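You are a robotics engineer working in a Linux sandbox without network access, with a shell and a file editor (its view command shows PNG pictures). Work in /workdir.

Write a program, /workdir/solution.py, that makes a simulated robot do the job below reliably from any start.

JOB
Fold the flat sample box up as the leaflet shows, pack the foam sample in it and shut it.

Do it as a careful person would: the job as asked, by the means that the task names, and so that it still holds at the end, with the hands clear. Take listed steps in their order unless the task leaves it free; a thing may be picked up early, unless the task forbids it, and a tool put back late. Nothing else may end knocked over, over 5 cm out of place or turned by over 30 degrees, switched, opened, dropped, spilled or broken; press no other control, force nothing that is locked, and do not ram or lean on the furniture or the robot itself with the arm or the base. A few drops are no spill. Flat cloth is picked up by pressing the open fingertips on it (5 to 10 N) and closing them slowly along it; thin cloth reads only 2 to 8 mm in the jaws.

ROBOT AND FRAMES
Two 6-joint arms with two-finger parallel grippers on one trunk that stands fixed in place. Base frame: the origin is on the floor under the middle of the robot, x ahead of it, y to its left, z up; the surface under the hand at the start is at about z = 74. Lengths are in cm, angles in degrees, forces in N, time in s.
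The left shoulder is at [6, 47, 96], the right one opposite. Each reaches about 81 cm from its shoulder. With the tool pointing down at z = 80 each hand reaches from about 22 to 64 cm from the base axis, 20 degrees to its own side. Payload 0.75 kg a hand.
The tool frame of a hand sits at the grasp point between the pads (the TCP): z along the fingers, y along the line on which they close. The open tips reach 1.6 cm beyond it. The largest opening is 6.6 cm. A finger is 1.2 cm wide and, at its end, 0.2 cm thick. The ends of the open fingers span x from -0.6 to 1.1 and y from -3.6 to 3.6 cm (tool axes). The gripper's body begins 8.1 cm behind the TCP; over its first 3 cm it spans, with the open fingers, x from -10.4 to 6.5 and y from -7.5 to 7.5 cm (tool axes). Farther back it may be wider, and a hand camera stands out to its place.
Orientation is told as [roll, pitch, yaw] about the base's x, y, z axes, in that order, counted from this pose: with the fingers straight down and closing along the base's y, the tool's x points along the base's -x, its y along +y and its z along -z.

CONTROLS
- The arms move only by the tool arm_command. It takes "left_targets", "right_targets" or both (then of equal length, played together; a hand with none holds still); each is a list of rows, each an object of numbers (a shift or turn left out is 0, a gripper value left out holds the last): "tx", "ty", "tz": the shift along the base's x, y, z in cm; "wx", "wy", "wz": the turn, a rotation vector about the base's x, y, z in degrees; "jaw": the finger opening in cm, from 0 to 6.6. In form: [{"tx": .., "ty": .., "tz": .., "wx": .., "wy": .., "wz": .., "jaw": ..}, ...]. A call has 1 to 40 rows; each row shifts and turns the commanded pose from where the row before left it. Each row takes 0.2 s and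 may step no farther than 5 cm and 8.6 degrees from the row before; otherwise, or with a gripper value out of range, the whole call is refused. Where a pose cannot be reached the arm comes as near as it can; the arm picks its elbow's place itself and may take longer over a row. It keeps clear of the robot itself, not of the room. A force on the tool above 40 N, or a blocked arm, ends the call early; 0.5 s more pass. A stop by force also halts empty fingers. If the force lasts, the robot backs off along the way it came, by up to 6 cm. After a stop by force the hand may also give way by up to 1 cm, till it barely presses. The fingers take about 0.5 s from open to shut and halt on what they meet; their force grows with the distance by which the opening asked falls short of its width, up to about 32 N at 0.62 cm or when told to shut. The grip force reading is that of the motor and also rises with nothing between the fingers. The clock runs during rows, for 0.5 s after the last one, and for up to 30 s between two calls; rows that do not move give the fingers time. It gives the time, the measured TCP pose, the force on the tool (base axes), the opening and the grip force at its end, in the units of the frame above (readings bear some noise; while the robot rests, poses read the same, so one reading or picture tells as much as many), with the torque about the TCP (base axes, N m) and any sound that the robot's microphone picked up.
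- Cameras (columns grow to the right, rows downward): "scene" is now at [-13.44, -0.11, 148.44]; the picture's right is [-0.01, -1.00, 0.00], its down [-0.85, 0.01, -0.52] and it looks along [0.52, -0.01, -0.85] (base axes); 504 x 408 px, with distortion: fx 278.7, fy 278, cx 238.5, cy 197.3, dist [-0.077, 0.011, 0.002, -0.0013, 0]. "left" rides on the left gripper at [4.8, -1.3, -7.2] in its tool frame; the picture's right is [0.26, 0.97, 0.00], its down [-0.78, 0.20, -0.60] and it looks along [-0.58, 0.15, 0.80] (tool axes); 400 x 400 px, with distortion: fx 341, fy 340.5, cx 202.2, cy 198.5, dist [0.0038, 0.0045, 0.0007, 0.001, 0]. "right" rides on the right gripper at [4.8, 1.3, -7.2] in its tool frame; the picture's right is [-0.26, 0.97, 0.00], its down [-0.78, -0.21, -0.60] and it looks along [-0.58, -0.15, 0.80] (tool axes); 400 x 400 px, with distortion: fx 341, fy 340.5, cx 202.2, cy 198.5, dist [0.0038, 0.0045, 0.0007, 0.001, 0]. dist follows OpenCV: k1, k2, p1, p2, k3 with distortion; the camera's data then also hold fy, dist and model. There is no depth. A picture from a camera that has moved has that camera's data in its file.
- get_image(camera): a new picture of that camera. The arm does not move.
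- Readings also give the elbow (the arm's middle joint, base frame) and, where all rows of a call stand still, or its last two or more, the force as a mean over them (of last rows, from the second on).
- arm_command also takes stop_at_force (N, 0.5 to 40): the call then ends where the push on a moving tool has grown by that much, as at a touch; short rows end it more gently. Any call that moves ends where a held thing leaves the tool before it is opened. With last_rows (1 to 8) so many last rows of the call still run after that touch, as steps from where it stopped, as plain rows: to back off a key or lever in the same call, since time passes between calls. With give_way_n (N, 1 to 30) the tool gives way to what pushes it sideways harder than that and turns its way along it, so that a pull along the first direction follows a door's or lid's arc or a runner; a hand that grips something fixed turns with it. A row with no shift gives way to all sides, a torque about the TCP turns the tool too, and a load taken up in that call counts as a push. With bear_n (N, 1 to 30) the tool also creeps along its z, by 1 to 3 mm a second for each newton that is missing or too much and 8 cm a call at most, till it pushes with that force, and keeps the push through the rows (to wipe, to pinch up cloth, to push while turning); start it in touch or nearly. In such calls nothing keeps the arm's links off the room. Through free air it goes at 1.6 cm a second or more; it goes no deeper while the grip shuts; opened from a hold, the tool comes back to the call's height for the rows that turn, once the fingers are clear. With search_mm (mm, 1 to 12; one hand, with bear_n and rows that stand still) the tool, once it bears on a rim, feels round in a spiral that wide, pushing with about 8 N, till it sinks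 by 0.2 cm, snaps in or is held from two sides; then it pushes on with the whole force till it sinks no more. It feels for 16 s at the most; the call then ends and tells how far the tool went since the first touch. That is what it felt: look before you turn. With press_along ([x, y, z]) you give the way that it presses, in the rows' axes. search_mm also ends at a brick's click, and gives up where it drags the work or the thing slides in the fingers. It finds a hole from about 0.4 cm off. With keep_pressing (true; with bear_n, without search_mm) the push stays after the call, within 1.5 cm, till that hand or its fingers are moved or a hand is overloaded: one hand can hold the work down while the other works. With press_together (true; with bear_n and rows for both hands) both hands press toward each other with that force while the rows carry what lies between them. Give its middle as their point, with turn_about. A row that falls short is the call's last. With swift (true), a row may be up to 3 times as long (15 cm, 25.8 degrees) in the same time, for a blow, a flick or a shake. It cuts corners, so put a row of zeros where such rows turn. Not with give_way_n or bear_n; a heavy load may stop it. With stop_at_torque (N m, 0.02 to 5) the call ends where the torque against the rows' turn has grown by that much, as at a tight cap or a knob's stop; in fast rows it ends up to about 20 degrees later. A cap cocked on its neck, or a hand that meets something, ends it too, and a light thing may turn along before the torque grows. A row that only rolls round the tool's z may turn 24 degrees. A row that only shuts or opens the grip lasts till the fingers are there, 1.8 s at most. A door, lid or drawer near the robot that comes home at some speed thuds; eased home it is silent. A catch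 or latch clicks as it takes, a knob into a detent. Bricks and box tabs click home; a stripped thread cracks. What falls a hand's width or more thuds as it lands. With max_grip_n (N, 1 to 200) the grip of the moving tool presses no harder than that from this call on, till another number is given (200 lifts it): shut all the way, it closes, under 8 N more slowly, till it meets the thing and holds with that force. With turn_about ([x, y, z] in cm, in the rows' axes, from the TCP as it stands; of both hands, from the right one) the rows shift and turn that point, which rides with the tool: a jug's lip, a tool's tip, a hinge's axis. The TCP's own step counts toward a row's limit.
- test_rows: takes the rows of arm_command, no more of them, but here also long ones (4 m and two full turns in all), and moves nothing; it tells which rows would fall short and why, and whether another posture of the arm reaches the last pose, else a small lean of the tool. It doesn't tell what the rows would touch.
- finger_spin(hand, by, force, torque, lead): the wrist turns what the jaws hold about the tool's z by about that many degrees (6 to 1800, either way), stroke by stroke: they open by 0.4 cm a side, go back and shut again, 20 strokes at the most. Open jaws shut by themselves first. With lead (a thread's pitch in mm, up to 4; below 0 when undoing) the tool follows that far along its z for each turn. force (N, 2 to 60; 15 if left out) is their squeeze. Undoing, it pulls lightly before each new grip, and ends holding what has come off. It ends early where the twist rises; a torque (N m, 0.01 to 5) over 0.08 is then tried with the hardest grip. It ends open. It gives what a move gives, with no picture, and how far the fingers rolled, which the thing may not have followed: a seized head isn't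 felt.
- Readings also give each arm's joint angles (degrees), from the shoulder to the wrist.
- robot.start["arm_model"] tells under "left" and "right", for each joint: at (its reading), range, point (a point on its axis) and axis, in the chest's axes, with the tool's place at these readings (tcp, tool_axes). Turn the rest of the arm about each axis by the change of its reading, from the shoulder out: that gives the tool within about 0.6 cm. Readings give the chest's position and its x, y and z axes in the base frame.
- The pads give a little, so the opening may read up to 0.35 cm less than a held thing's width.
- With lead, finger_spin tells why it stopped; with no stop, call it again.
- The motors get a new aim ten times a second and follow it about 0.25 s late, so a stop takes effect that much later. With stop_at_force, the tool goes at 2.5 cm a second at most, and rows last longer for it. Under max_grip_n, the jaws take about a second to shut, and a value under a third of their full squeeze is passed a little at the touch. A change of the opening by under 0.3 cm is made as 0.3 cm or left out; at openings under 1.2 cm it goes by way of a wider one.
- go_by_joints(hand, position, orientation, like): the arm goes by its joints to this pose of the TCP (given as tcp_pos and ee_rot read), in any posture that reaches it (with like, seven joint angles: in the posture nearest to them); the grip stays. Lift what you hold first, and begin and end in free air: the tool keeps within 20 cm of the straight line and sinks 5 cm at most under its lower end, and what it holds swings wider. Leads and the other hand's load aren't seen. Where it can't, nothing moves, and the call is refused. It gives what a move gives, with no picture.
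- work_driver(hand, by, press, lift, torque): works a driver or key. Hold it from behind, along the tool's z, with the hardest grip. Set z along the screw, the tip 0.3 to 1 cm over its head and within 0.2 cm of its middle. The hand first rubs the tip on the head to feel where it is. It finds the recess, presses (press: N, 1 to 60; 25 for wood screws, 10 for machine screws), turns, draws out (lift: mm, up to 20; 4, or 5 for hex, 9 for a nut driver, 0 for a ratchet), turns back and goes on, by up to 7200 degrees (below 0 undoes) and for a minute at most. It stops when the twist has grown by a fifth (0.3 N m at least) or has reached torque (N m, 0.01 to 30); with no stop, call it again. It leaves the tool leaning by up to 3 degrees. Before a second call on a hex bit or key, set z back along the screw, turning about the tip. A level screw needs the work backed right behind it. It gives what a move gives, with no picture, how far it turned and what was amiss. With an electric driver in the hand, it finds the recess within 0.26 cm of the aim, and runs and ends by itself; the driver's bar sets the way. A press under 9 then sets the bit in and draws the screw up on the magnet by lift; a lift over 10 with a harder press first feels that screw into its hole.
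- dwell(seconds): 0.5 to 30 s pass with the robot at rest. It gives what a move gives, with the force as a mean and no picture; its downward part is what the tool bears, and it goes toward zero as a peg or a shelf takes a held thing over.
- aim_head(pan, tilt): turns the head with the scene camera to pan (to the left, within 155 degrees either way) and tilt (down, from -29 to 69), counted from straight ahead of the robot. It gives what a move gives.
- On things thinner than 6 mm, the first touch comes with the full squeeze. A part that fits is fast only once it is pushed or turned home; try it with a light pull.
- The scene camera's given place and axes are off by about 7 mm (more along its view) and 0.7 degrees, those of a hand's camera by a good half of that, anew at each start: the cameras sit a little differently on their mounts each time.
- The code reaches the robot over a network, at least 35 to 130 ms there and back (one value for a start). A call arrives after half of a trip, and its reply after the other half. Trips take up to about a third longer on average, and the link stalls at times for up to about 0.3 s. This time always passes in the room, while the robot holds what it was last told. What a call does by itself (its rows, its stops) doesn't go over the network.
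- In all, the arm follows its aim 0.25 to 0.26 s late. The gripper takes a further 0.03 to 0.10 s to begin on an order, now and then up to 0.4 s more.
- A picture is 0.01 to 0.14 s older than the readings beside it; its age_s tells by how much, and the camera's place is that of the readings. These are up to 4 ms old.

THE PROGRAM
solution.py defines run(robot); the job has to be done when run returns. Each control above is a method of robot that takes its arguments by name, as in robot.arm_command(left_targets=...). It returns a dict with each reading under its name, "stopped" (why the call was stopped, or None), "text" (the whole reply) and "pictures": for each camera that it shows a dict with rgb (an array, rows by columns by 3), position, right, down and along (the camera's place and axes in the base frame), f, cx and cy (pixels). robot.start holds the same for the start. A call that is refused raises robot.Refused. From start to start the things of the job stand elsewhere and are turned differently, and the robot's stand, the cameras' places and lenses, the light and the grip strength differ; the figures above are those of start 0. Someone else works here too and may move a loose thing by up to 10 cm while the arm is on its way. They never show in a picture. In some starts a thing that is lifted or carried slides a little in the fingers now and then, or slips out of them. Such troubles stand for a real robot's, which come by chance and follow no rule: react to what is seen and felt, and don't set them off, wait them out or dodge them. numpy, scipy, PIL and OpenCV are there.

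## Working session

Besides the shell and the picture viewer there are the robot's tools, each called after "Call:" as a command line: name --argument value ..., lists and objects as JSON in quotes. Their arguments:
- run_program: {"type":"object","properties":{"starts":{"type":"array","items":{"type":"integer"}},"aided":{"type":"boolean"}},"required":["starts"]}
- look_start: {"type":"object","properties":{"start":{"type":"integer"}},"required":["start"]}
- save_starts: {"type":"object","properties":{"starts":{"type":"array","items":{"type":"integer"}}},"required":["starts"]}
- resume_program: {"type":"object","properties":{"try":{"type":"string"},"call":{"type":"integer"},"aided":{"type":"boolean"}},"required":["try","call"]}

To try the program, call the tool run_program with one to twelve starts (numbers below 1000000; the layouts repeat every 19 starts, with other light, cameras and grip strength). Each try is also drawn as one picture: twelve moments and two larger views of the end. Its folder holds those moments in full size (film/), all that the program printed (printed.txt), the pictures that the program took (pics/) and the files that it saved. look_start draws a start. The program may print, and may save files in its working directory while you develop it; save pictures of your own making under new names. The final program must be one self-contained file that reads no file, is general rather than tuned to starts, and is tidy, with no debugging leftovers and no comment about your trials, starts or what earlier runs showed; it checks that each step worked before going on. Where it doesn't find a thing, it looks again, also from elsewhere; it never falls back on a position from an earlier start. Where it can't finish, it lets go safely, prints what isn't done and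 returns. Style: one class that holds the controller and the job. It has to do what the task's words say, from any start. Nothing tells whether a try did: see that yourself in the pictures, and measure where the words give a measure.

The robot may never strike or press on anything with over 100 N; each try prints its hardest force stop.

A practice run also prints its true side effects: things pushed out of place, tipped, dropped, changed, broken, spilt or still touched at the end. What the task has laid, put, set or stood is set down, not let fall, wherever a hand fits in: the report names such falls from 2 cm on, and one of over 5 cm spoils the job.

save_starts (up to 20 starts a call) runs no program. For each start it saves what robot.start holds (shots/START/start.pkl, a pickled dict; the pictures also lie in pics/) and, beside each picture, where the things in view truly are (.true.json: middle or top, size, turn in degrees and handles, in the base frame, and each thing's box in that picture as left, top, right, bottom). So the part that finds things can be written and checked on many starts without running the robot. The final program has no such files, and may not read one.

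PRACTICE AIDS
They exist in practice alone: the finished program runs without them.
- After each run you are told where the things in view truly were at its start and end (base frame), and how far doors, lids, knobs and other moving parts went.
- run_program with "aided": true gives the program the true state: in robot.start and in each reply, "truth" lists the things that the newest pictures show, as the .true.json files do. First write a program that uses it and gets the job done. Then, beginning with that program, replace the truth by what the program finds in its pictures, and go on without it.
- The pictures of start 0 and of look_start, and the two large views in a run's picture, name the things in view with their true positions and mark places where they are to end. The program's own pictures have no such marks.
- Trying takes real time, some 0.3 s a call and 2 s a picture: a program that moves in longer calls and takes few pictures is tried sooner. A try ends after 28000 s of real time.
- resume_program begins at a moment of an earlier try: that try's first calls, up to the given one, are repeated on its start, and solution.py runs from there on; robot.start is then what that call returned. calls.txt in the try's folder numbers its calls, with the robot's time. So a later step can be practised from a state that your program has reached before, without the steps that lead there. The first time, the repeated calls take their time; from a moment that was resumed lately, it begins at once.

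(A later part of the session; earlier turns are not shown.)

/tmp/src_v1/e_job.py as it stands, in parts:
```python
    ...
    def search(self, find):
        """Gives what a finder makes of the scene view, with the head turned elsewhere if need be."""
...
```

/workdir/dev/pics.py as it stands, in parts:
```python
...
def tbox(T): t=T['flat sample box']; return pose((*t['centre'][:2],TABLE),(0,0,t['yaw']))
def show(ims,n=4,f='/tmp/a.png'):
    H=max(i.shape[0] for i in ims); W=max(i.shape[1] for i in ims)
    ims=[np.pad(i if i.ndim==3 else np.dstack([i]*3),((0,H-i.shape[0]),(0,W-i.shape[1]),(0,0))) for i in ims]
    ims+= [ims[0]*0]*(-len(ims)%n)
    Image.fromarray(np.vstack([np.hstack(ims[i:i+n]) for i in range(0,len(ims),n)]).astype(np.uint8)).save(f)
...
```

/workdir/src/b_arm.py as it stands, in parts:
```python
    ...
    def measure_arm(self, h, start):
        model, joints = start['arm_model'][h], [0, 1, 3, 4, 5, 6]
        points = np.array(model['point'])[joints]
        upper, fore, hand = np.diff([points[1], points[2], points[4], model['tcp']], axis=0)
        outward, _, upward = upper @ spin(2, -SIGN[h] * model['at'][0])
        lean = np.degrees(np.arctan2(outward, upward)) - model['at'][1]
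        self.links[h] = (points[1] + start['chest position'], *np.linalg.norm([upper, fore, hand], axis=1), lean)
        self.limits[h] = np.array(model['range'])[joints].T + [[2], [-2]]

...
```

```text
truly, parts that move: flat sample box back wall turns from 90 (shut) to 0 (open) degrees: -0 at the start, -3.3 to 90.5 on the way, 87.9 at the end; flat sample box right back ear turns from 90 (shut) to 0 (open) degrees: 0 at the start, -12.9 to 155.5 on the way, 89.6 at the end; flat sample box right side turns from 90 (shut) to 0 (open) degrees: 0 at the start, 0 to 144.1 on the way, 89.5 at the end; flat sample box lid turns from 90 (shut) to 0 (open) degrees: 0 at the start, -5.4 to 94.2 on the way, 94.2 at the end; flat sample box right lid wing turns from 90 (shut) to 0 (open) degrees: 0 at the start, -0.8 to 156.1 on the way, 91.1 at the end; flat sample box inner wall turns from 90 (shut) to 0 (open) degrees: -0 at the start, -0 to 107.3 on the way, 87.9 at the end; flat sample box wall top turns from 90 (shut) to 0 (open) degrees: -0 at the start, -0 to 99.2 on the way, 91.3 at the end; flat sample box front wall turns from 90 (shut) to 0 (open) degrees: -0 at the start, -0 to 90.5 on the way, 89.5 at the end
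The box is folded, packed and shut.

start 203: the program ran to its end; ended at 983 s after 441 calls; force stops 0; side effects: none; picture: runs/087_start203/film.png
truly, at the start (base frame, cm): flat sample box middle [40.2, 16.4, 74.1], turned -3.0 degrees; foam sample middle [46.0, -15.2, 75.7], turned 17.0 degrees; flat sample box inside top [40.2, 16.5, 74.2], turned -3.0 degrees; flat sample box inner wall middle [39.5, -0.8, 74.1], turned to -0.0 degrees (shut 90.0, open 0.0); flat sample box wall top middle [39.6, 2.0, 74.1], turned to -0.0 degrees (shut 90.0, open 0.0); flat sample box front wall middle [39.7, 4.8, 74.1], turned to -0.0 degrees (shut 90.0, open 0.0); flat sample box left back ear middle [28.6, 28.4, 74.1], turned to 0.0 degrees (shut 90.0, open 0.0); flat sample box left front ear middle [27.5, 5.3, 74.1], turned to -0.0 degrees (shut 90.0, open 0.0); flat sample box back wall middle [40.8, 27.9, 74.1], turned to -0.0 degrees (shut 90.0, open 0.0); flat sample box left side middle [28.0, 16.9, 74.1], turned to 0.0 degrees (shut 90.0, open 0.0); flat sample box right front ear middle [51.9, 4.2, 74.1], turned to -0.0 degrees (shut 90.0, open 0.0); flat sample box left lid wing middle [30.0, 40.0, 74.1], turned to 0.0 degrees (shut 90.0, open 0.0); flat sample box lid middle [41.3, 39.1, 74.1], turned to 0.0 degrees (shut 90.0, open 0.0); flat sample box right back ear middle [52.9, 27.3, 74.1], turned to 0.0 degrees (shut 90.0, open 0.0); flat sample box right side middle [52.4, 15.8, 74.1], turned to 0.0 degrees (shut 90.0, open 0.0); flat sample box right lid wing middle [52.6, 39.0, 74.1], turned to 0.0 degrees (shut 90.0, open 0.0)
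truly, at the end (base frame, cm): flat sample box middle [36.4, 1.2, 74.1], turned 4.0 degrees; foam sample middle [36.0, 1.8, 75.9], turned -176.0 degrees; flat sample box inside top [36.4, 1.3, 74.2], turned 4.0 degrees; flat sample box wall top middle [37.0, -7.5, 79.3], turned to 91.2 degrees (shut 90.0, open 0.0); flat sample box left front ear middle [30.3, -8.0, 76.7], turned to 89.6 degrees (shut 90.0, open 0.0); flat sample box right back ear middle [42.6, 10.4, 76.7], turned to 89.5 degrees (shut 90.0, open 0.0); flat sample box front wall middle [37.0, -7.7, 76.7], turned to 89.5 degrees (shut 90.0, open 0.0); flat sample box inner wall middle [37.0, -7.2, 76.7], turned to 88.0 degrees (shut 90.0, open 0.0); flat sample box right front ear middle [43.7, -7.0, 76.7], turned to 89.6 degrees (shut 90.0, open 0.0)
truly, parts that move: flat sample box inner wall turns from 90 (shut) to 0 (open) degrees: -0 at the start, -0 to 107.2 on the way, 88 at the end; flat sample box wall top turns from 90 (shut) to 0 (open) degrees: -0 at the start, -0 to 96.5 on the way, 91.2 at the end; flat sample box front wall turns from 90 (shut) to 0 (open) degrees: -0 at the start, -0.1 to 90.5 on the way, 89.5 at the end; flat sample box left back ear turns from 90 (shut) to 0 (open) degrees: 0 at the start, -33.5 to 157.2 on the way, 89.2 at the end; flat sample box left front ear turns from 90 (shut) to 0 (open) degrees: -0 at the start, -33.6 to 154.4 on the way, 89.6 at the end; flat sample box back wall turns from 90 (shut) to 0 (open) degrees: -0 at the start, -2.5 to 82.5 on the way, 82.5 at the end; flat sample box left side turns from 90 (shut) to 0 (open) degrees: 0 at the start, 0 to 151.4 on the way, 89.5 at the end; flat sample box right front ear turns from 90 (shut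) to 0 (open) degrees: -0 at the start, -5.2 to 155.3 on the way, 89.6 at the end
The box is folded, packed and shut.

start 206: the program ran to its end; ended at 1126 s after 495 calls; force stops 0; side effects: none; picture: runs/087_start206/film.png
truly, at the start (base frame, cm): flat sample box middle [26.9, 8.0, 74.1], turned 30.0 degrees; foam sample middle [38.3, -15.2, 75.7], turned 40.0 degrees; flat sample box inside top [26.8, 8.1, 74.2], turned 30.0 degrees; flat sample box right side middle [37.5, 14.1, 74.1], turned to -0.0 degrees (shut 90.0, open 0.0); flat sample box right back ear middle [31.7, 24.1, 74.1], turned to 0.0 degrees (shut 90.0, open 0.0); flat sample box back wall middle [21.1, 18.0, 74.1], turned to -0.0 degrees (shut 90.0, open 0.0); flat sample box right front ear middle [43.3, 4.0, 74.1], turned to -0.0 degrees (shut 90.0, open 0.0); flat sample box inner wall middle [35.5, -6.9, 74.1], turned to -0.0 degrees (shut 90.0, open 0.0); flat sample box wall top middle [34.1, -4.4, 74.1], turned to -0.0 degrees (shut 90.0, open 0.0); flat sample box front wall middle [32.7, -2.0, 74.1], turned to -0.0 degrees (shut 90.0, open 0.0); flat sample box left front ear middle [22.2, -8.2, 74.1], turned to -0.0 degrees (shut 90.0, open 0.0); leaflet for the sample box middle [60.6, 19.9, 87.3], turned -90.0 degrees; flat sample box right lid wing middle [25.1, 33.7, 74.1], turned to 0.0 degrees (shut 90.0, open 0.0); flat sample box lid middle [15.5, 27.7, 74.1], turned to -0.0 degrees (shut 90.0, open 0.0)
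truly, at the end (base frame, cm): flat sample box middle [36.2, 0.3, 74.1], turned 4.0 degrees; flat sample box inside top [36.1, 0.5, 74.2], turned 4.0 degrees; flat sample box wall top middle [36.8, -8.4, 79.3], turned to 94.5 degrees (shut 90.0, open 0.0); leaflet for the sample box middle [60.6, 19.9, 87.3], turned -90.0 degrees; flat sample box front wall middle [36.8, -8.6, 76.7], turned to 89.5 degrees (shut 90.0, open 0.0); flat sample box inner wall middle [36.8, -8.1, 76.7], turned to 84.7 degrees (shut 90.0, open 0.0); flat sample box right front ear middle [43.4, -7.9, 76.7], turned to 89.6 degrees (shut 90.0, open 0.0)
truly, parts that move: flat sample box right side turns from 90 (shut) to 0 (open) degrees: -0 at the start, -0 to 147.5 on the way, 89.7 at the end; flat sample box right back ear turns from 90 (shut) to 0 (open) degrees: 0 at the start, -14.6 to 155 on the way, 89 at the end; flat sample box back wall turns from 90 (shut) to 0 (open) degrees: -0 at the start, -7.5 to 78.2 on the way, 78.2 at the end; flat sample box right front ear turns from 90 (shut) to 0 (open) degrees: -0 at the start, -14.2 to 157.2 on the way, 89.6 at the end; flat sample box inner wall turns from 90 (shut) to 0 (open) degrees: -0 at the start, -0 to 107.5 on the way, 84.7 at the end; flat sample box wall top turns from 90 (shut) to 0 (open) degrees: -0 at the start, -0 to 99.8 on the way, 94.5 at the end; flat sample box front wall turns from 90 (shut) to 0 (open) degrees: -0 at the start, -0.1 to 90.5 on the way, 89.5 at the end; flat sample box left front ear turns from 90 (shut) to 0 (open) degrees: -0 at the start, -27.7 to 155.2 on the way, 89.6 at the end
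While folding the front wall: the left hand finds no free way.
The box is folded, packed and shut.
```

```bash
cd /workdir && ls runs/087_start212 runs/087_start212/film && cat runs/087_start212/printed.txt && python3 -c "
from PIL import Image
import glob
for f in sorted(glob.glob('runs/087_start212/film/*'))+['runs/087_start212/film.png']: print(f, Image.open(f).size)"
```

```text
runs/087_start212:
calls.txt
film
film.png
pics
printed.txt
solution.py

runs/087_start212/film:
00_0s.png
01_165s.png
02_472s.png
03_614s.png
04_719s.png
05_808s.png
06_948s.png
07_1011s.png
08_1080s.png
09_1126s.png
10_1197s.png
11_1246s.png
The box is folded, packed and shut.
runs/087_start212/film/00_0s.png (640, 400)
runs/087_start212/film/01_165s.png (640, 400)
runs/087_start212/film/02_472s.png (640, 400)
runs/087_start212/film/03_614s.png (640, 400)
runs/087_start212/film/04_719s.png (640, 400)
runs/087_start212/film/05_808s.png (640, 400)
runs/087_start212/film/06_948s.png (640, 400)
runs/087_start212/film/07_1011s.png (640, 400)
runs/087_start212/film/08_1080s.png (640, 400)
runs/087_start212/film/09_1126s.png (640, 400)
runs/087_start212/film/10_1197s.png (640, 400)
runs/087_start212/film/11_1246s.png (640, 400)
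runs/087_start212/film.png (1280, 1000)
```

View /workdir/runs/087_start206/film.png

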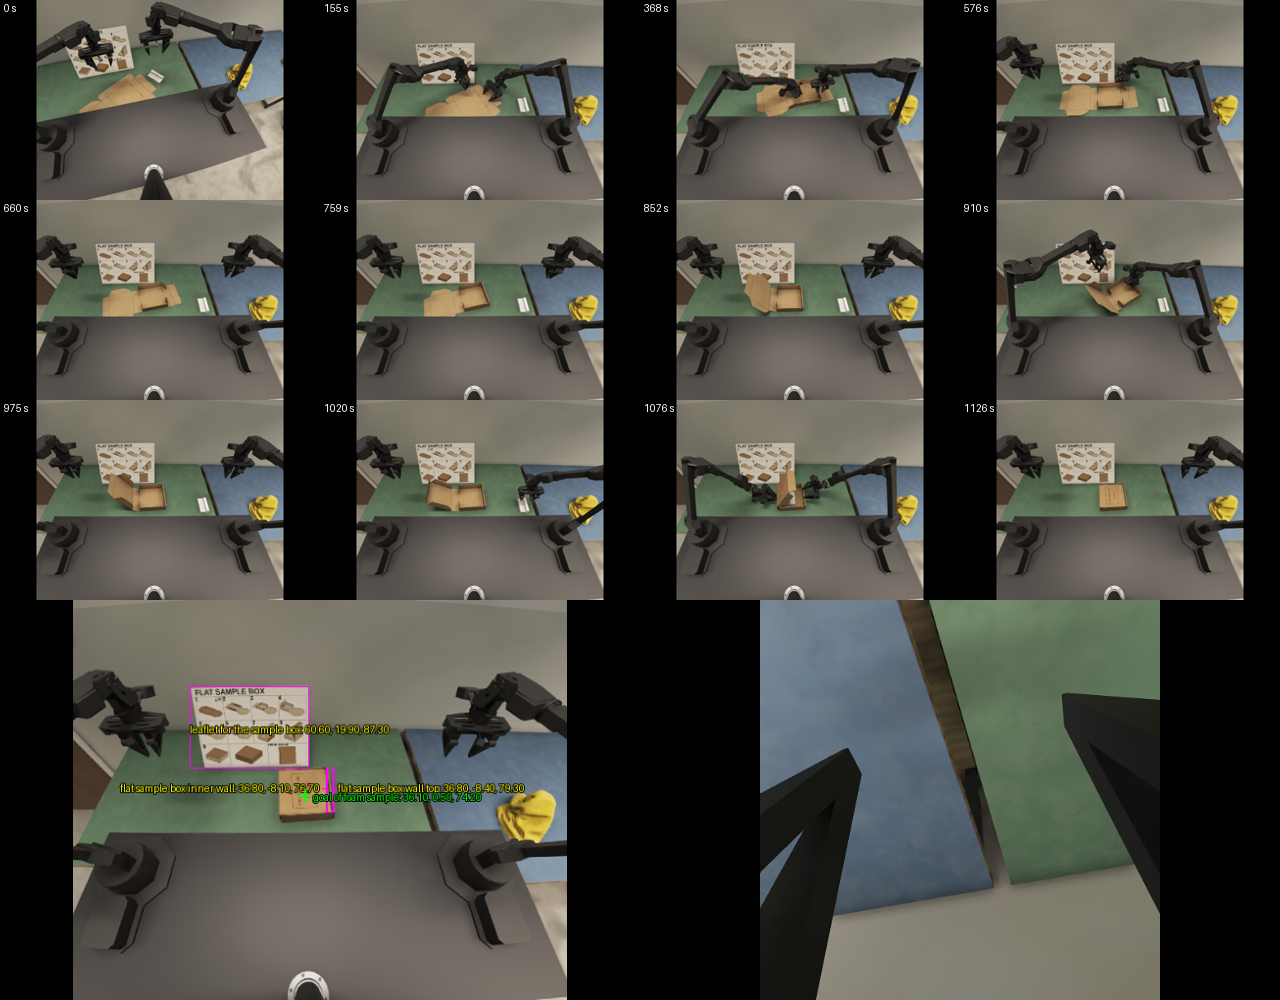

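```bash
cd /workdir && ls runs/087_start206/pics | tail -20; tail -60 runs/087_start206/calls.txt | cut -c1-150
```

```text
480_scene.json
480_scene.png
482_scene.json
482_scene.png
483_right.json
483_right.png
497_scene.json
497_scene.png
498_scene.json
498_scene.png
500_scene.json
500_scene.png
509_scene.json
509_scene.png
511_scene.json
511_scene.png
521_scene.json
521_scene.png
528_scene.json
528_scene.png
436 987.8 s arm_command
437 989.1 s arm_command
438 990.4 s arm_command
439 997.0 s arm_command
440 999.5 s dwell
441 1002.7 s arm_command
442 1002.8 s get_image
443 1007.2 s arm_command
444 1008.6 s arm_command
445 1015.4 s arm_command
446 1015.5 s get_image
447 1016.6 s get_image
448 1020.4 s arm_command
449 1020.5 s get_image
450 1020.6 s get_image
451 1021.9 s arm_command
452 1023.3 s arm_command
453 1024.5 s arm_command
454 1027.6 s dwell
455 1029.2 s arm_command
456 1036.2 s arm_command
457 1037.7 s arm_command
458 1038.6 s arm_command
459 1039.5 s arm_command
460 1040.8 s arm_command
461 1042.6 s arm_command
462 1049.6 s arm_command
463 1051.2 s arm_command
464 1051.2 s get_image
465 1051.9 s get_image
466 1059.6 s arm_command
467 1059.7 s get_image
468 1061.0 s arm_command
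469 1061.8 s arm_command
470 1062.6 s arm_command
471 1063.6 s arm_command
472 1064.3 s arm_command
473 1068.2 s arm_command
474 1075.2 s arm_command
475 1076.0 s arm_command
476 1076.0 s get_image
477 1080.8 s arm_command
478 1080.9 s get_image
479 1085.9 s arm_command
480 1092.9 s arm_command
481 1094.2 s arm_command
482 1096.0 s arm_command
483 1099.6 s arm_command
484 1101.2 s arm_command
485 1102.7 s arm_command
486 1104.3 s arm_command
487 1105.7 s arm_command
488 1105.7 s get_image
489 1107.6 s arm_command
490 1109.6 s arm_command
491 1115.2 s dwell
492 1116.5 s arm_command
493 1121.7 s arm_command
494 1126.1 s arm_command
495 1126.2 s get_image
```

```bash
cd /workdir && cat > dev/ends.py <<'EOF'
# ends.py batch -> /tmp/a.png : for each try, the last picture with the lid open and hands away, and the very last one
import sys, glob, json, re, numpy as np, cv2
runs=sorted(glob.glob(f'/workdir/runs/{sys.argv[1]}'))
tiles=[]
for r in runs:
    sc=sorted(glob.glob(r+'/pics/*_scene.png'),key=lambda f:int(re.search(r'(\d+)_scene',f)[1]))
    hand=sorted(glob.glob(r+'/pics/*_right.png')+glob.glob(r+'/pics/*_left.png'),key=lambda f:int(re.search(r'/(\d+)_(right|left)',f)[1]))
    last=int(re.search(r'/(\d+)_(right|left)',hand[-1])[1])
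    after=[f for f in sc if int(re.search(r'(\d+)_scene',f)[1])>last]
    row=[]
    for f in (after[0],sc[-1]):
        im=cv2.imread(f); j=json.load(open(f[:-4]+'.json'))
        p=np.array([35,2,76.])-j['position']; z=p@j['along']
        u=int(j['cx']+j['f']*(p@j['right'])/z); v=int(j['cy']+j['f']*(p@j['down'])/z)
        t=cv2.resize(im[v-50:v+45,u-65:u+60],None,fx=2.5,fy=2.5,interpolation=cv2.INTER_CUBIC)
        cv2.putText(t,r.split('start')[1],(3,14),0,0.5,(0,255,255),1); row.append(t)
    tiles.append(np.hstack(row))
while len(tiles)%2: tiles.append(tiles[0]*0)
cv2.imwrite('/tmp/a.png',np.vstack([np.hstack(tiles[i:i+2]) for i in range(0,len(tiles),2)]))
EOF
python3 dev/ends.py '087_*'
```

```text
(no output)
```

View /tmp/a.png

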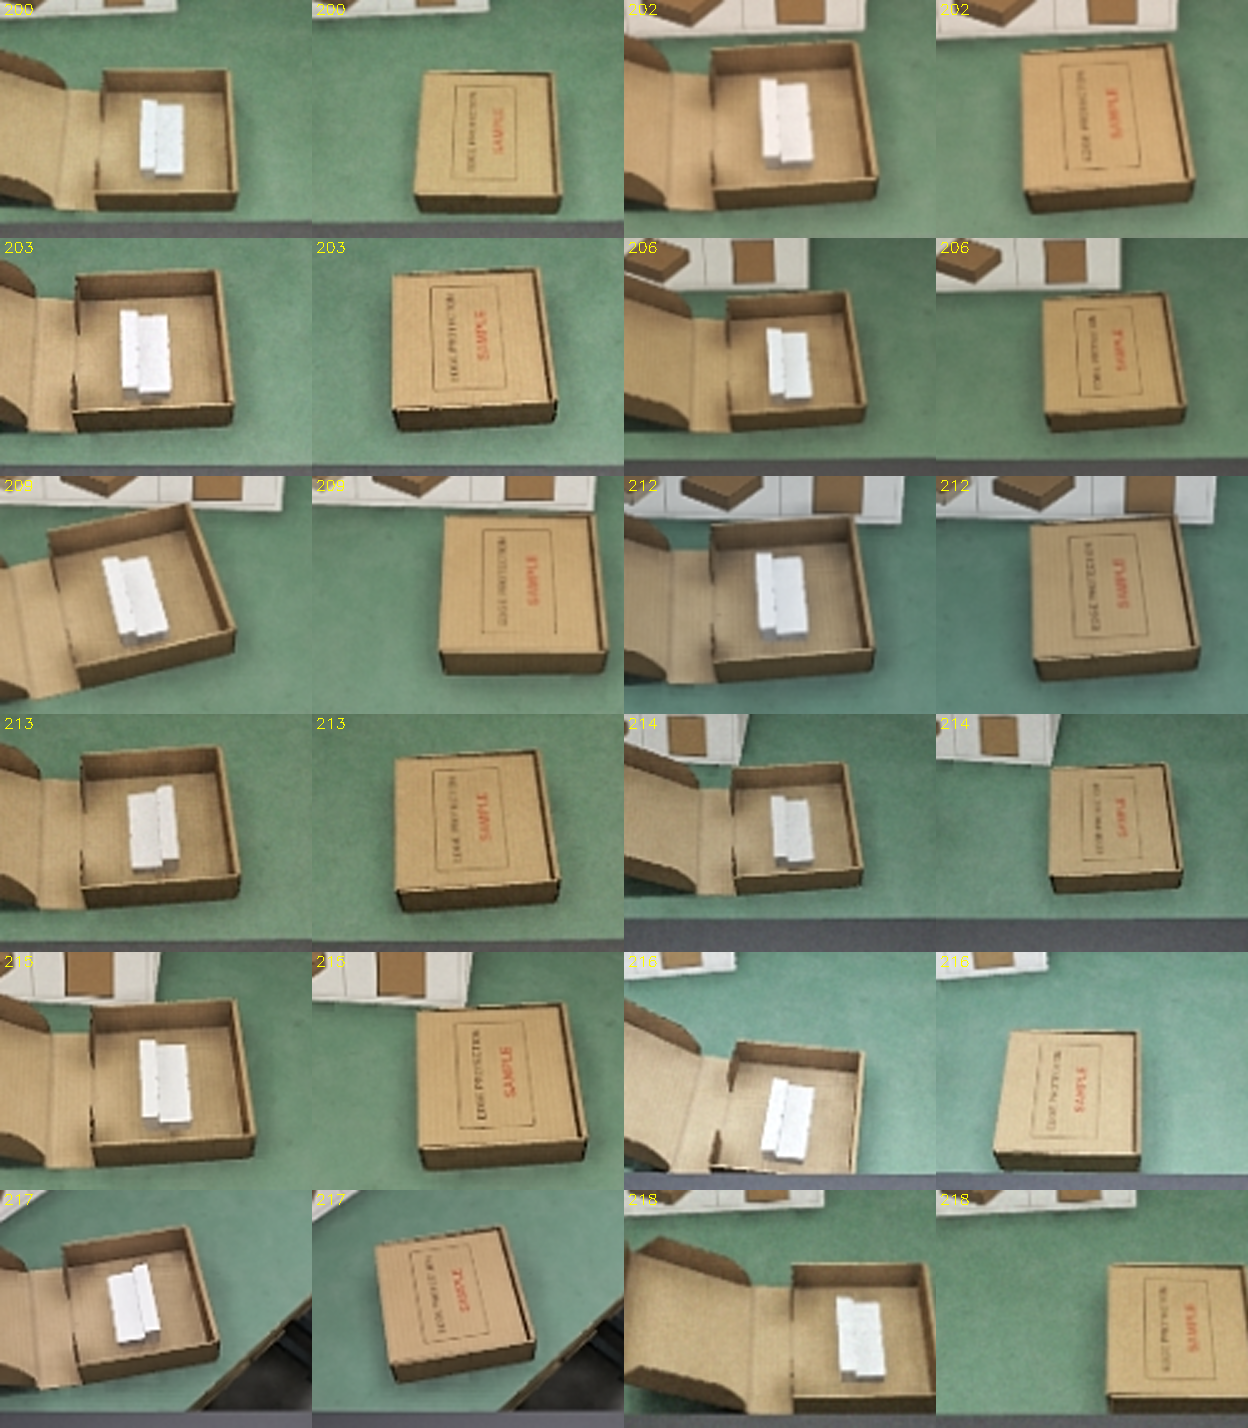

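Call:
run_program --starts '[210,211,201,204,205,207,208,231,236,225,233,221]'

```text
start 210: the program ran to its end; ended at 1062 s after 478 calls; force stops 0; side effects: none; picture: runs/088_start210/film.png
truly, at the start (base frame, cm): flat sample box middle [40.9, 18.4, 74.1], turned 31.0 degrees; foam sample middle [46.0, -14.0, 75.7], turned -79.0 degrees; flat sample box inside top [40.9, 18.5, 74.2], turned 31.0 degrees; flat sample box left front ear middle [36.6, 2.1, 74.1], turned to -0.0 degrees (shut 90.0, open 0.0); flat sample box back wall middle [34.9, 28.3, 74.1], turned to -0.0 degrees (shut 90.0, open 0.0); flat sample box left side middle [30.5, 12.1, 74.1], turned to 0.0 degrees (shut 90.0, open 0.0); flat sample box left back ear middle [24.6, 21.9, 74.1], turned to 0.0 degrees (shut 90.0, open 0.0); flat sample box inner wall middle [49.8, 3.7, 74.1], turned to -0.0 degrees (shut 90.0, open 0.0); flat sample box wall top middle [48.4, 6.1, 74.1], turned to -0.0 degrees (shut 90.0, open 0.0); flat sample box right side middle [51.4, 24.7, 74.1], turned to 0.0 degrees (shut 90.0, open 0.0); flat sample box front wall middle [46.9, 8.5, 74.1], turned to -0.0 degrees (shut 90.0, open 0.0); flat sample box right back ear middle [45.4, 34.5, 74.1], turned to 0.0 degrees (shut 90.0, open 0.0); flat sample box lid middle [29.1, 37.9, 74.1], turned to -0.0 degrees (shut 90.0, open 0.0); flat sample box left lid wing middle [19.2, 32.3, 74.1], turned to 0.0 degrees (shut 90.0, open 0.0); flat sample box right front ear middle [57.4, 14.8, 74.1], turned to -0.0 degrees (shut 90.0, open 0.0); flat sample box right lid wing middle [38.6, 44.1, 74.1], turned to 0.0 degrees (shut 90.0, open 0.0)
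truly, at the end (base frame, cm): flat sample box middle [36.1, 1.0, 74.1], turned 4.0 degrees; flat sample box back wall middle [35.4, 10.1, 76.7], turned to 87.8 degrees (shut 90.0, open 0.0); flat sample box wall top middle [36.7, -7.7, 79.3], turned to 94.6 degrees (shut 90.0, open 0.0); flat sample box right back ear middle [42.3, 10.3, 76.7], turned to 89.5 degrees (shut 90.0, open 0.0); flat sample box front wall middle [36.8, -7.9, 76.7], turned to 89.5 degrees (shut 90.0, open 0.0); flat sample box inner wall middle [36.7, -7.4, 76.7], turned to 84.6 degrees (shut 90.0, open 0.0); flat sample box right front ear middle [43.4, -7.2, 76.7], turned to 89.6 degrees (shut 90.0, open 0.0)
truly, parts that move: flat sample box left front ear turns from 90 (shut) to 0 (open) degrees: -0 at the start, -26.1 to 155.5 on the way, 87.8 at the end; flat sample box back wall turns from 90 (shut) to 0 (open) degrees: -0 at the start, -6.8 to 90.4 on the way, 87.8 at the end; flat sample box left side turns from 90 (shut) to 0 (open) degrees: 0 at the start, 0 to 148.5 on the way, 89.7 at the end; flat sample box left back ear turns from 90 (shut) to 0 (open) degrees: 0 at the start, -26.1 to 156.4 on the way, 88 at the end; flat sample box inner wall turns from 90 (shut) to 0 (open) degrees: -0 at the start, -0 to 106.1 on the way, 84.6 at the end; flat sample box wall top turns from 90 (shut) to 0 (open) degrees: -0 at the start, -0 to 102.1 on the way, 94.6 at the end; flat sample box right side turns from 90 (shut) to 0 (open) degrees: 0 at the start, 0 to 147.8 on the way, 89.7 at the end; flat sample box front wall turns from 90 (shut) to 0 (open) degrees: -0 at the start, -0.1 to 90.5 on the way, 89.5 at the end
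While packing the foam: the foam is not where it was.
The box is folded, packed and shut.

start 211: the program ran to its end; ended at 4669 s after 1642 calls; force stops 0; side effects: none; picture: runs/088_start211/film.png
truly, at the start (base frame, cm): flat sample box middle [30.5, 9.8, 74.1], turned 8.0 degrees; foam sample middle [43.5, -16.6, 75.7], turned -27.0 degrees; flat sample box inside top [30.5, 9.9, 74.2], turned 8.0 degrees; flat sample box inner wall middle [32.8, -7.2, 74.1], turned to -0.0 degrees (shut 90.0, open 0.0); flat sample box wall top middle [32.5, -4.4, 74.1], turned to -0.0 degrees (shut 90.0, open 0.0); flat sample box front wall middle [32.1, -1.6, 74.1], turned to -0.0 degrees (shut 90.0, open 0.0); flat sample box right back ear middle [41.0, 22.9, 74.1], turned to 0.0 degrees (shut 90.0, open 0.0); flat sample box back wall middle [28.9, 21.3, 74.1], turned to -0.0 degrees (shut 90.0, open 0.0); flat sample box right side middle [42.6, 11.5, 74.1], turned to 0.0 degrees (shut 90.0, open 0.0); flat sample box right front ear middle [44.1, -0.1, 74.1], turned to -0.0 degrees (shut 90.0, open 0.0); flat sample box right lid wing middle [38.6, 34.3, 74.1], turned to 0.0 degrees (shut 90.0, open 0.0); flat sample box lid middle [27.4, 32.4, 74.1], turned to 0.0 degrees (shut 90.0, open 0.0); leaflet for the sample box middle [63.7, 19.7, 87.3], turned -93.0 degrees; flat sample box lid flap middle [25.9, 43.1, 74.1], turned to 0.0 degrees (shut 90.0, open 0.0)
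truly, at the end (base frame, cm): flat sample box middle [35.8, -2.1, 74.1], turned -8.0 degrees; foam sample middle [59.9, -31.0, 75.7], turned 90.0 degrees; flat sample box inside top [35.8, -2.0, 74.2], turned -8.0 degrees; flat sample box lid flap middle [39.5, 26.4, 86.9], turned to 0.1 degrees (shut 90.0, open 0.0); flat sample box left lid wing middle [27.3, 19.9, 80.3], turned to 9.5 degrees (shut 90.0, open 0.0); flat sample box lid middle [38.5, 18.4, 79.8], turned to 42.1 degrees (shut 90.0, open 0.0); flat sample box right lid wing middle [49.7, 17.2, 80.0], turned to -0.0 degrees (shut 90.0, open 0.0); flat sample box wall top middle [34.6, -10.8, 79.3], turned to 85.3 degrees (shut 90.0, open 0.0); flat sample box front wall middle [34.6, -11.0, 76.7], turned to 89.5 degrees (shut 90.0, open 0.0); flat sample box inner wall middle [34.7, -10.5, 76.8], turned to 93.9 degrees (shut 90.0, open 0.0); flat sample box right front ear middle [41.3, -11.7, 76.7], turned to 89.6 degrees (shut 90.0, open 0.0); flat sample box left back ear middle [30.1, 7.5, 76.8], turned to 88.4 degrees (shut 90.0, open 0.0); flat sample box back wall middle [37.3, 9.4, 74.1], turned to -1.3 degrees (shut 90.0, open 0.0); leaflet for the sample box middle [63.7, 19.7, 87.3], turned -93.0 degrees
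truly, parts that move: flat sample box inner wall turns from 90 (shut) to 0 (open) degrees: -0 at the start, -0 to 97.5 on the way, 93.9 at the end; flat sample box wall top turns from 90 (shut) to 0 (open) degrees: -0 at the start, -0 to 102.4 on the way, 85.3 at the end; flat sample box front wall turns from 90 (shut) to 0 (open) degrees: -0 at the start, -0.1 to 90.5 on the way, 89.5 at the end; flat sample box right back ear turns from 90 (shut) to 0 (open) degrees: 0 at the start, -11.5 to 156 on the way, 63.6 at the end; flat sample box back wall turns from 90 (shut) to 0 (open) degrees: -0 at the start, -7.2 to 7 on the way, -1.3 at the end; flat sample box right side turns from 90 (shut) to 0 (open) degrees: 0 at the start, 0 to 146 on the way, 89 at the end; flat sample box right front ear turns from 90 (shut) to 0 (open) degrees: -0 at the start, -11.1 to 155.5 on the way, 89.6 at the end; flat sample box right lid wing turns from 90 (shut) to 0 (open) degrees: 0 at the start, 0 to 0.6 on the way, -0 at the end
While raising the sides: the far side does not come up.
While bending the back wall, wings and flap: the wings and the flap do not stay in.
While bending the back wall, wings and flap: the wings and the flap do not stay in.
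While bending the back wall, wings and flap: the wings and the flap do not stay in.
While bending the back wall, wings and flap: the wings and the flap do not stay in.
While bending the back wall, wings and flap: the wings and the flap do not stay in.
While bending the back wall, wings and flap: the wings and the flap do not stay in.
Not done: bending the back wall, wings and flap, packing the foam, shutting the lid.

start 201: the program ran to its end; ended at 983 s after 407 calls; force stops 0; side effects: none; picture: runs/088_start201/film.png
truly, at the start (base frame, cm): flat sample box middle [45.9, 21.3, 74.1], turned 2.0 degrees; foam sample middle [44.0, -7.1, 75.7], turned -152.0 degrees; flat sample box inside top [45.9, 21.4, 74.2], turned 2.0 degrees; flat sample box back wall middle [45.4, 32.9, 74.1], turned to -0.0 degrees (shut 90.0, open 0.0); flat sample box left back ear middle [33.2, 32.3, 74.1], turned to 0.0 degrees (shut 90.0, open 0.0); flat sample box left side middle [33.7, 20.8, 74.1], turned to 0.0 degrees (shut 90.0, open 0.0); flat sample box lid middle [44.9, 44.1, 74.1], turned to 0.0 degrees (shut 90.0, open 0.0); flat sample box left lid wing middle [33.6, 44.0, 74.1], turned to 0.0 degrees (shut 90.0, open 0.0); flat sample box right back ear middle [57.6, 33.3, 74.1], turned to 0.0 degrees (shut 90.0, open 0.0); flat sample box right side middle [58.1, 21.9, 74.1], turned to 0.0 degrees (shut 90.0, open 0.0); flat sample box left front ear middle [34.2, 9.2, 74.1], turned to -0.0 degrees (shut 90.0, open 0.0); flat sample box right lid wing middle [56.2, 44.9, 74.1], turned to 0.0 degrees (shut 90.0, open 0.0); flat sample box inner wall middle [46.6, 4.1, 74.1], turned to -0.0 degrees (shut 90.0, open 0.0); flat sample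 box wall top middle [46.5, 6.9, 74.1], turned to -0.0 degrees (shut 90.0, open 0.0); flat sample box front wall middle [46.4, 9.8, 74.1], turned to -0.0 degrees (shut 90.0, open 0.0); flat sample box lid flap middle [44.4, 54.9, 74.1], turned to 0.0 degrees (shut 90.0, open 0.0)
truly, at the end (base frame, cm): flat sample box middle [37.9, 1.1, 74.1], turned 5.0 degrees; yellow t-shirt middle [40.9, -68.9, 77.5], its own corners (two of the hem, then the upper outer ends) [[33.0, -68.4, 74.2], [40.6, -66.5, 74.1], [42.7, -78.8, 74.1], [34.9, -61.7, 74.3]], the middle of its top edge [50.2, -74.1, 74.2], 18% lying open; flat sample box back wall middle [37.0, 10.1, 76.7], turned to 87.8 degrees (shut 90.0, open 0.0); flat sample box wall top middle [38.7, -7.6, 79.3], turned to 94.0 degrees (shut 90.0, open 0.0); flat sample box right back ear middle [43.9, 10.5, 76.7], turned to 89.5 degrees (shut 90.0, open 0.0); flat sample box inner wall middle [38.7, -7.3, 76.7], turned to 85.2 degrees (shut 90.0, open 0.0)
truly, parts that move: flat sample box back wall turns from 90 (shut) to 0 (open) degrees: -0 at the start, -7.3 to 90.5 on the way, 87.8 at the end; flat sample box left back ear turns from 90 (shut) to 0 (open) degrees: 0 at the start, -22.4 to 157.8 on the way, 88.8 at the end; flat sample box left side turns from 90 (shut) to 0 (open) degrees: 0 at the start, 0 to 147.2 on the way, 89.6 at the end; flat sample box lid turns from 90 (shut) to 0 (open) degrees: 0 at the start, -5.4 to 94.3 on the way, 94.2 at the end; flat sample box left lid wing turns from 90 (shut) to 0 (open) degrees: 0 at the start, 0 to 157.9 on the way, 91.9 at the end; flat sample box right back ear turns from 90 (shut) to 0 (open) degrees: 0 at the start, -6.2 to 157.3 on the way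, 89.5 at the end; flat sample box right side turns from 90 (shut) to 0 (open) degrees: 0 at the start, 0 to 140.7 on the way, 89.6 at the end; flat sample box left front ear turns from 90 (shut) to 0 (open) degrees: -0 at the start, -22.4 to 156 on the way, 89.6 at the end
The box is folded, packed and shut.

start 204: the program ran to its end; ended at 1012 s after 426 calls; force stops 0; side effects: none; picture: runs/088_start204/film.png
truly, at the start (base frame, cm): flat sample box middle [39.9, 11.2, 74.1], turned 6.0 degrees; foam sample middle [37.8, -12.0, 75.8], turned -169.0 degrees; flat sample box inside top [39.9, 11.4, 74.2], turned 6.0 degrees; flat sample box back wall middle [38.7, 22.7, 74.1], turned to -0.0 degrees (shut 90.0, open 0.0); flat sample box lid middle [37.5, 33.9, 74.1], turned to 0.0 degrees (shut 90.0, open 0.0); flat sample box right lid wing middle [48.7, 35.4, 74.1], turned to 0.0 degrees (shut 90.0, open 0.0); flat sample box right back ear middle [50.8, 23.9, 74.1], turned to 0.0 degrees (shut 90.0, open 0.0); flat sample box left lid wing middle [26.2, 33.1, 74.1], turned to 0.0 degrees (shut 90.0, open 0.0); flat sample box left back ear middle [26.6, 21.4, 74.1], turned to 0.0 degrees (shut 90.0, open 0.0); flat sample box lid flap middle [36.4, 44.6, 74.1], turned to 0.0 degrees (shut 90.0, open 0.0); leaflet for the sample box middle [65.5, 31.2, 87.3], turned -92.0 degrees; flat sample box inner wall middle [41.6, -5.9, 74.1], turned to -0.0 degrees (shut 90.0, open 0.0); flat sample box left front ear middle [29.0, -1.6, 74.1], turned to -0.0 degrees (shut 90.0, open 0.0); flat sample box wall top middle [41.4, -3.1, 74.1], turned to -0.0 degrees (shut 90.0, open 0.0); flat sample box front wall middle [41.1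, -0.3, 74.1], turned to -0.0 degrees (shut 90.0, open 0.0); flat sample box right side middle [52.0, 12.5, 74.1], turned to 0.0 degrees (shut 90.0, open 0.0)
truly, at the end (base frame, cm): flat sample box middle [36.2, 0.6, 74.1], turned 3.0 degrees; flat sample box wall top middle [36.7, -8.1, 79.3], turned to 94.2 degrees (shut 90.0, open 0.0); flat sample box back wall middle [35.7, 9.7, 76.7], turned to 87.8 degrees (shut 90.0, open 0.0); leaflet for the sample box middle [65.5, 31.2, 87.3], turned -92.0 degrees; flat sample box left back ear middle [28.9, 9.0, 76.7], turned to 89.5 degrees (shut 90.0, open 0.0); flat sample box right back ear middle [42.6, 9.7, 76.7], turned to 89.5 degrees (shut 90.0, open 0.0); flat sample box inner wall middle [36.7, -7.8, 76.7], turned to 85.0 degrees (shut 90.0, open 0.0); flat sample box lid flap middle [36.7, -7.5, 76.5], turned to 85.6 degrees (shut 90.0, open 0.0); yellow t-shirt middle [30.9, -73.9, 77.5], its own corners (two of the hem, then the upper outer ends) [[22.9, -73.4, 74.2], [30.6, -71.5, 74.1], [32.7, -83.9, 74.1], [24.9, -66.7, 74.3]], the middle of its top edge [40.2, -79.1, 74.2], 18% lying open
truly, parts that move: flat sample box back wall turns from 90 (shut) to 0 (open) degrees: -0 at the start, -7.5 to 90.4 on the way, 87.8 at the end; flat sample box lid turns from 90 (shut) to 0 (open) degrees: 0 at the start, -5.3 to 94.2 on the way, 94.2 at the end; flat sample box right lid wing turns from 90 (shut) to 0 (open) degrees: 0 at the start, -2.3 to 156.1 on the way, 91.1 at the end; flat sample box right back ear turns from 90 (shut) to 0 (open) degrees: 0 at the start, -13.4 to 157.8 on the way, 89.5 at the end; flat sample box left lid wing turns from 90 (shut) to 0 (open) degrees: 0 at the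 start, 0 to 154.8 on the way, 90.5 at the end; flat sample box left back ear turns from 90 (shut) to 0 (open) degrees: 0 at the start, -27.7 to 157.4 on the way, 89.5 at the end; flat sample box lid flap turns from 90 (shut) to 0 (open) degrees: 0 at the start, -19.7 to 118.5 on the way, 85.6 at the end; flat sample box inner wall turns from 90 (shut) to 0 (open) degrees: -0 at the start, -0 to 106.6 on the way, 85 at the end
The box is folded, packed and shut.

start 205: the program ran to its end; ended at 1054 s after 468 calls; force stops 0; side effects: none; picture: runs/088_start205/film.png
truly, at the start (base frame, cm): flat sample box middle [35.2, 24.2, 74.1], turned -8.0 degrees; foam sample middle [35.6, -9.3, 75.7], turned -56.0 degrees; flat sample box inside top [35.2, 24.3, 74.2], turned -8.0 degrees; flat sample box back wall middle [36.7, 35.7, 74.1], turned to -0.0 degrees (shut 90.0, open 0.0); flat sample box inner wall middle [32.9, 7.1, 74.1], turned to -0.0 degrees (shut 90.0, open 0.0); flat sample box left back ear middle [24.6, 37.2, 74.1], turned to 0.0 degrees (shut 90.0, open 0.0); flat sample box wall top middle [33.2, 9.9, 74.1], turned to -0.0 degrees (shut 90.0, open 0.0); flat sample box left side middle [23.0, 25.8, 74.1], turned to 0.0 degrees (shut 90.0, open 0.0); flat sample box right back ear middle [48.7, 34.0, 74.1], turned to 0.0 degrees (shut 90.0, open 0.0); flat sample box front wall middle [33.6, 12.7, 74.1], turned to -0.0 degrees (shut 90.0, open 0.0); flat sample box lid middle [38.2, 46.8, 74.1], turned to 0.0 degrees (shut 90.0, open 0.0); flat sample box right side middle [47.3, 22.6, 74.1], turned to 0.0 degrees (shut 90.0, open 0.0); flat sample box left front ear middle [21.5, 14.3, 74.1], turned to -0.0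 degrees (shut 90.0, open 0.0); flat sample box left lid wing middle [27.0, 48.6, 74.1], turned to 0.0 degrees (shut 90.0, open 0.0); flat sample box right lid wing middle [49.4, 45.6, 74.1], turned to 0.0 degrees (shut 90.0, open 0.0); flat sample box right front ear middle [45.7, 11.0, 74.1], turned to -0.0 degrees (shut 90.0, open 0.0)
truly, at the end (base frame, cm): flat sample box middle [36.6, 0.9, 74.1], turned 3.0 degrees; foam sample middle [36.7, 1.4, 75.9], turned -178.0 degrees; flat sample box inside top [36.6, 1.0, 74.2], turned 3.0 degrees; flat sample box back wall middle [36.2, 9.9, 76.7], turned to 87.8 degrees (shut 90.0, open 0.0); flat sample box wall top middle [37.0, -7.9, 79.3], turned to 94.5 degrees (shut 90.0, open 0.0); flat sample box right back ear middle [43.0, 9.9, 76.7], turned to 89.5 degrees (shut 90.0, open 0.0); leaflet for the sample box middle [65.4, 25.1, 87.3], turned -88.0 degrees; flat sample box left front ear middle [30.4, -8.2, 76.7], turned to 89.6 degrees (shut 90.0, open 0.0); flat sample box front wall middle [37.1, -8.1, 76.7], turned to 89.5 degrees (shut 90.0, open 0.0); yellow t-shirt middle [30.9, -73.9, 77.5], its own corners (two of the hem, then the upper outer ends) [[22.9, -73.4, 74.2], [30.6, -71.5, 74.1], [32.7, -83.9, 74.1], [24.9, -66.7, 74.3]], the middle of its top edge [40.2, -79.1, 74.2], 18% lying open; flat sample box inner wall middle [37.0, -7.6, 76.7], turned to 84.7 degrees (shut 90.0, open 0.0); flat sample box right front ear middle [43.7, -7.5, 76.7], turned to 89.6 degrees (shut 90.0, open 0.0)
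truly, parts that move: flat sample box back wall turns from 90 (shut) to 0 (open) degrees: -0 at the start, -1.5 to 90.5 on the way, 87.8 at the end; flat sample box inner wall turns from 90 (shut) to 0 (open) degrees: -0 at the start, -0 to 106.3 on the way, 84.7 at the end; flat sample box left back ear turns from 90 (shut) to 0 (open) degrees: 0 at the start, -24.5 to 157 on the way, 88.2 at the end; flat sample box wall top turns from 90 (shut) to 0 (open) degrees: -0 at the start, -0 to 99.4 on the way, 94.5 at the end; flat sample box left side turns from 90 (shut) to 0 (open) degrees: 0 at the start, 0 to 148 on the way, 89.7 at the end; flat sample box right back ear turns from 90 (shut) to 0 (open) degrees: 0 at the start, -18.7 to 157.1 on the way, 89.5 at the end; flat sample box front wall turns from 90 (shut) to 0 (open) degrees: -0 at the start, -0 to 90.6 on the way, 89.5 at the end; flat sample box lid turns from 90 (shut) to 0 (open) degrees: 0 at the start, -5 to 94.3 on the way, 94.1 at the end
The box is folded, packed and shut.

start 207: the program ran to its end; ended at 1097 s after 494 calls; force stops 0; side effects: none; picture: runs/088_start207/film.png
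truly, at the start (base frame, cm): flat sample box middle [35.8, 1.5, 74.1], turned 15.0 degrees; foam sample middle [33.1, -18.4, 75.9], turned -139.0 degrees; flat sample box inside top [35.8, 1.7, 74.2], turned 15.0 degrees; flat sample box back wall middle [32.8, 12.7, 74.1], turned to 0.0 degrees (shut 90.0, open 0.0); flat sample box right back ear middle [44.5, 15.8, 74.1], turned to -0.0 degrees (shut 90.0, open 0.0); flat sample box right side middle [47.6, 4.8, 74.1], turned to -0.0 degrees (shut 90.0, open 0.0); flat sample box left back ear middle [21.0, 9.4, 74.1], turned to 0.0 degrees (shut 90.0, open 0.0); flat sample box lid middle [29.8, 23.5, 74.1], turned to -0.0 degrees (shut 90.0, open 0.0); flat sample box left side middle [24.0, -1.7, 74.1], turned to 0.0 degrees (shut 90.0, open 0.0); flat sample box inner wall middle [40.4, -15.0, 74.1], turned to -0.0 degrees (shut 90.0, open 0.0); flat sample box right lid wing middle [40.6, 26.9, 74.1], turned to 0.0 degrees (shut 90.0, open 0.0); flat sample box wall top middle [39.6, -12.4, 74.1], turned to -0.0 degrees (shut 90.0, open 0.0); flat sample box front wall middle [38.9, -9.6, 74.1], turned to 0.0 degrees (shut 90.0, open 0.0); flat sample box left front ear middle [27.2, -12.9, 74.1], turned to 0.0 degrees (shut 90.0, open 0.0); flat sample box right front ear middle [50.6, -6.5, 74.1], turned to 0.0 degrees (shut 90.0, open 0.0); leaflet for the sample box middle [65.4, 16.6, 87.3], turned -85.0 degrees
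truly, at the end (base frame, cm): flat sample box middle [33.2, -5.8, 74.1], turned 3.0 degrees; flat sample box wall top middle [33.7, -14.6, 79.3], turned to 93.3 degrees (shut 90.0, open 0.0); flat sample box front wall middle [33.7, -14.8, 76.7], turned to 89.5 degrees (shut 90.0, open 0.0); flat sample box inner wall middle [33.7, -14.3, 76.7], turned to 85.9 degrees (shut 90.0, open 0.0); flat sample box right front ear middle [40.4, -14.2, 76.7], turned to 89.6 degrees (shut 90.0, open 0.0); flat sample box lid middle [33.1, -5.3, 79.0], turned to 94.2 degrees (shut 90.0, open 0.0); flat sample box left side middle [23.5, -6.4, 76.7], turned to 89.5 degrees (shut 90.0, open 0.0)
truly, parts that move: flat sample box back wall turns from 90 (shut) to 0 (open) degrees: 0 at the start, -7.3 to 90.5 on the way, 87.8 at the end; flat sample box right back ear turns from 90 (shut) to 0 (open) degrees: -0 at the start, -15.3 to 157 on the way, 89.5 at the end; flat sample box right side turns from 90 (shut) to 0 (open) degrees: -0 at the start, -0 to 145.2 on the way, 89.5 at the end; flat sample box left back ear turns from 90 (shut) to 0 (open) degrees: 0 at the start, -24.6 to 158.3 on the way, 89.1 at the end; flat sample box lid turns from 90 (shut) to 0 (open) degrees: -0 at the start, -5.4 to 94.3 on the way, 94.2 at the end; flat sample box left side turns from 90 (shut) to 0 (open) degrees: 0 at the start, 0 to 148 on the way, 89.5 at the end; flat sample box inner wall turns from 90 (shut) to 0 (open) degrees: -0 at the start, -0 to 106 on the way, 85.9 at the end; flat sample box right lid wing turns from 90 (shut) to 0 (open) degrees: 0 at the start, -1.1 to 155.2 on the way, 91 at the end
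While raising the sides: the far side does not come up.
The box is folded, packed and shut.

start 208: the program ran to its end; ended at 964 s after 430 calls; force stops 0; side effects: none; picture: runs/088_start208/film.png
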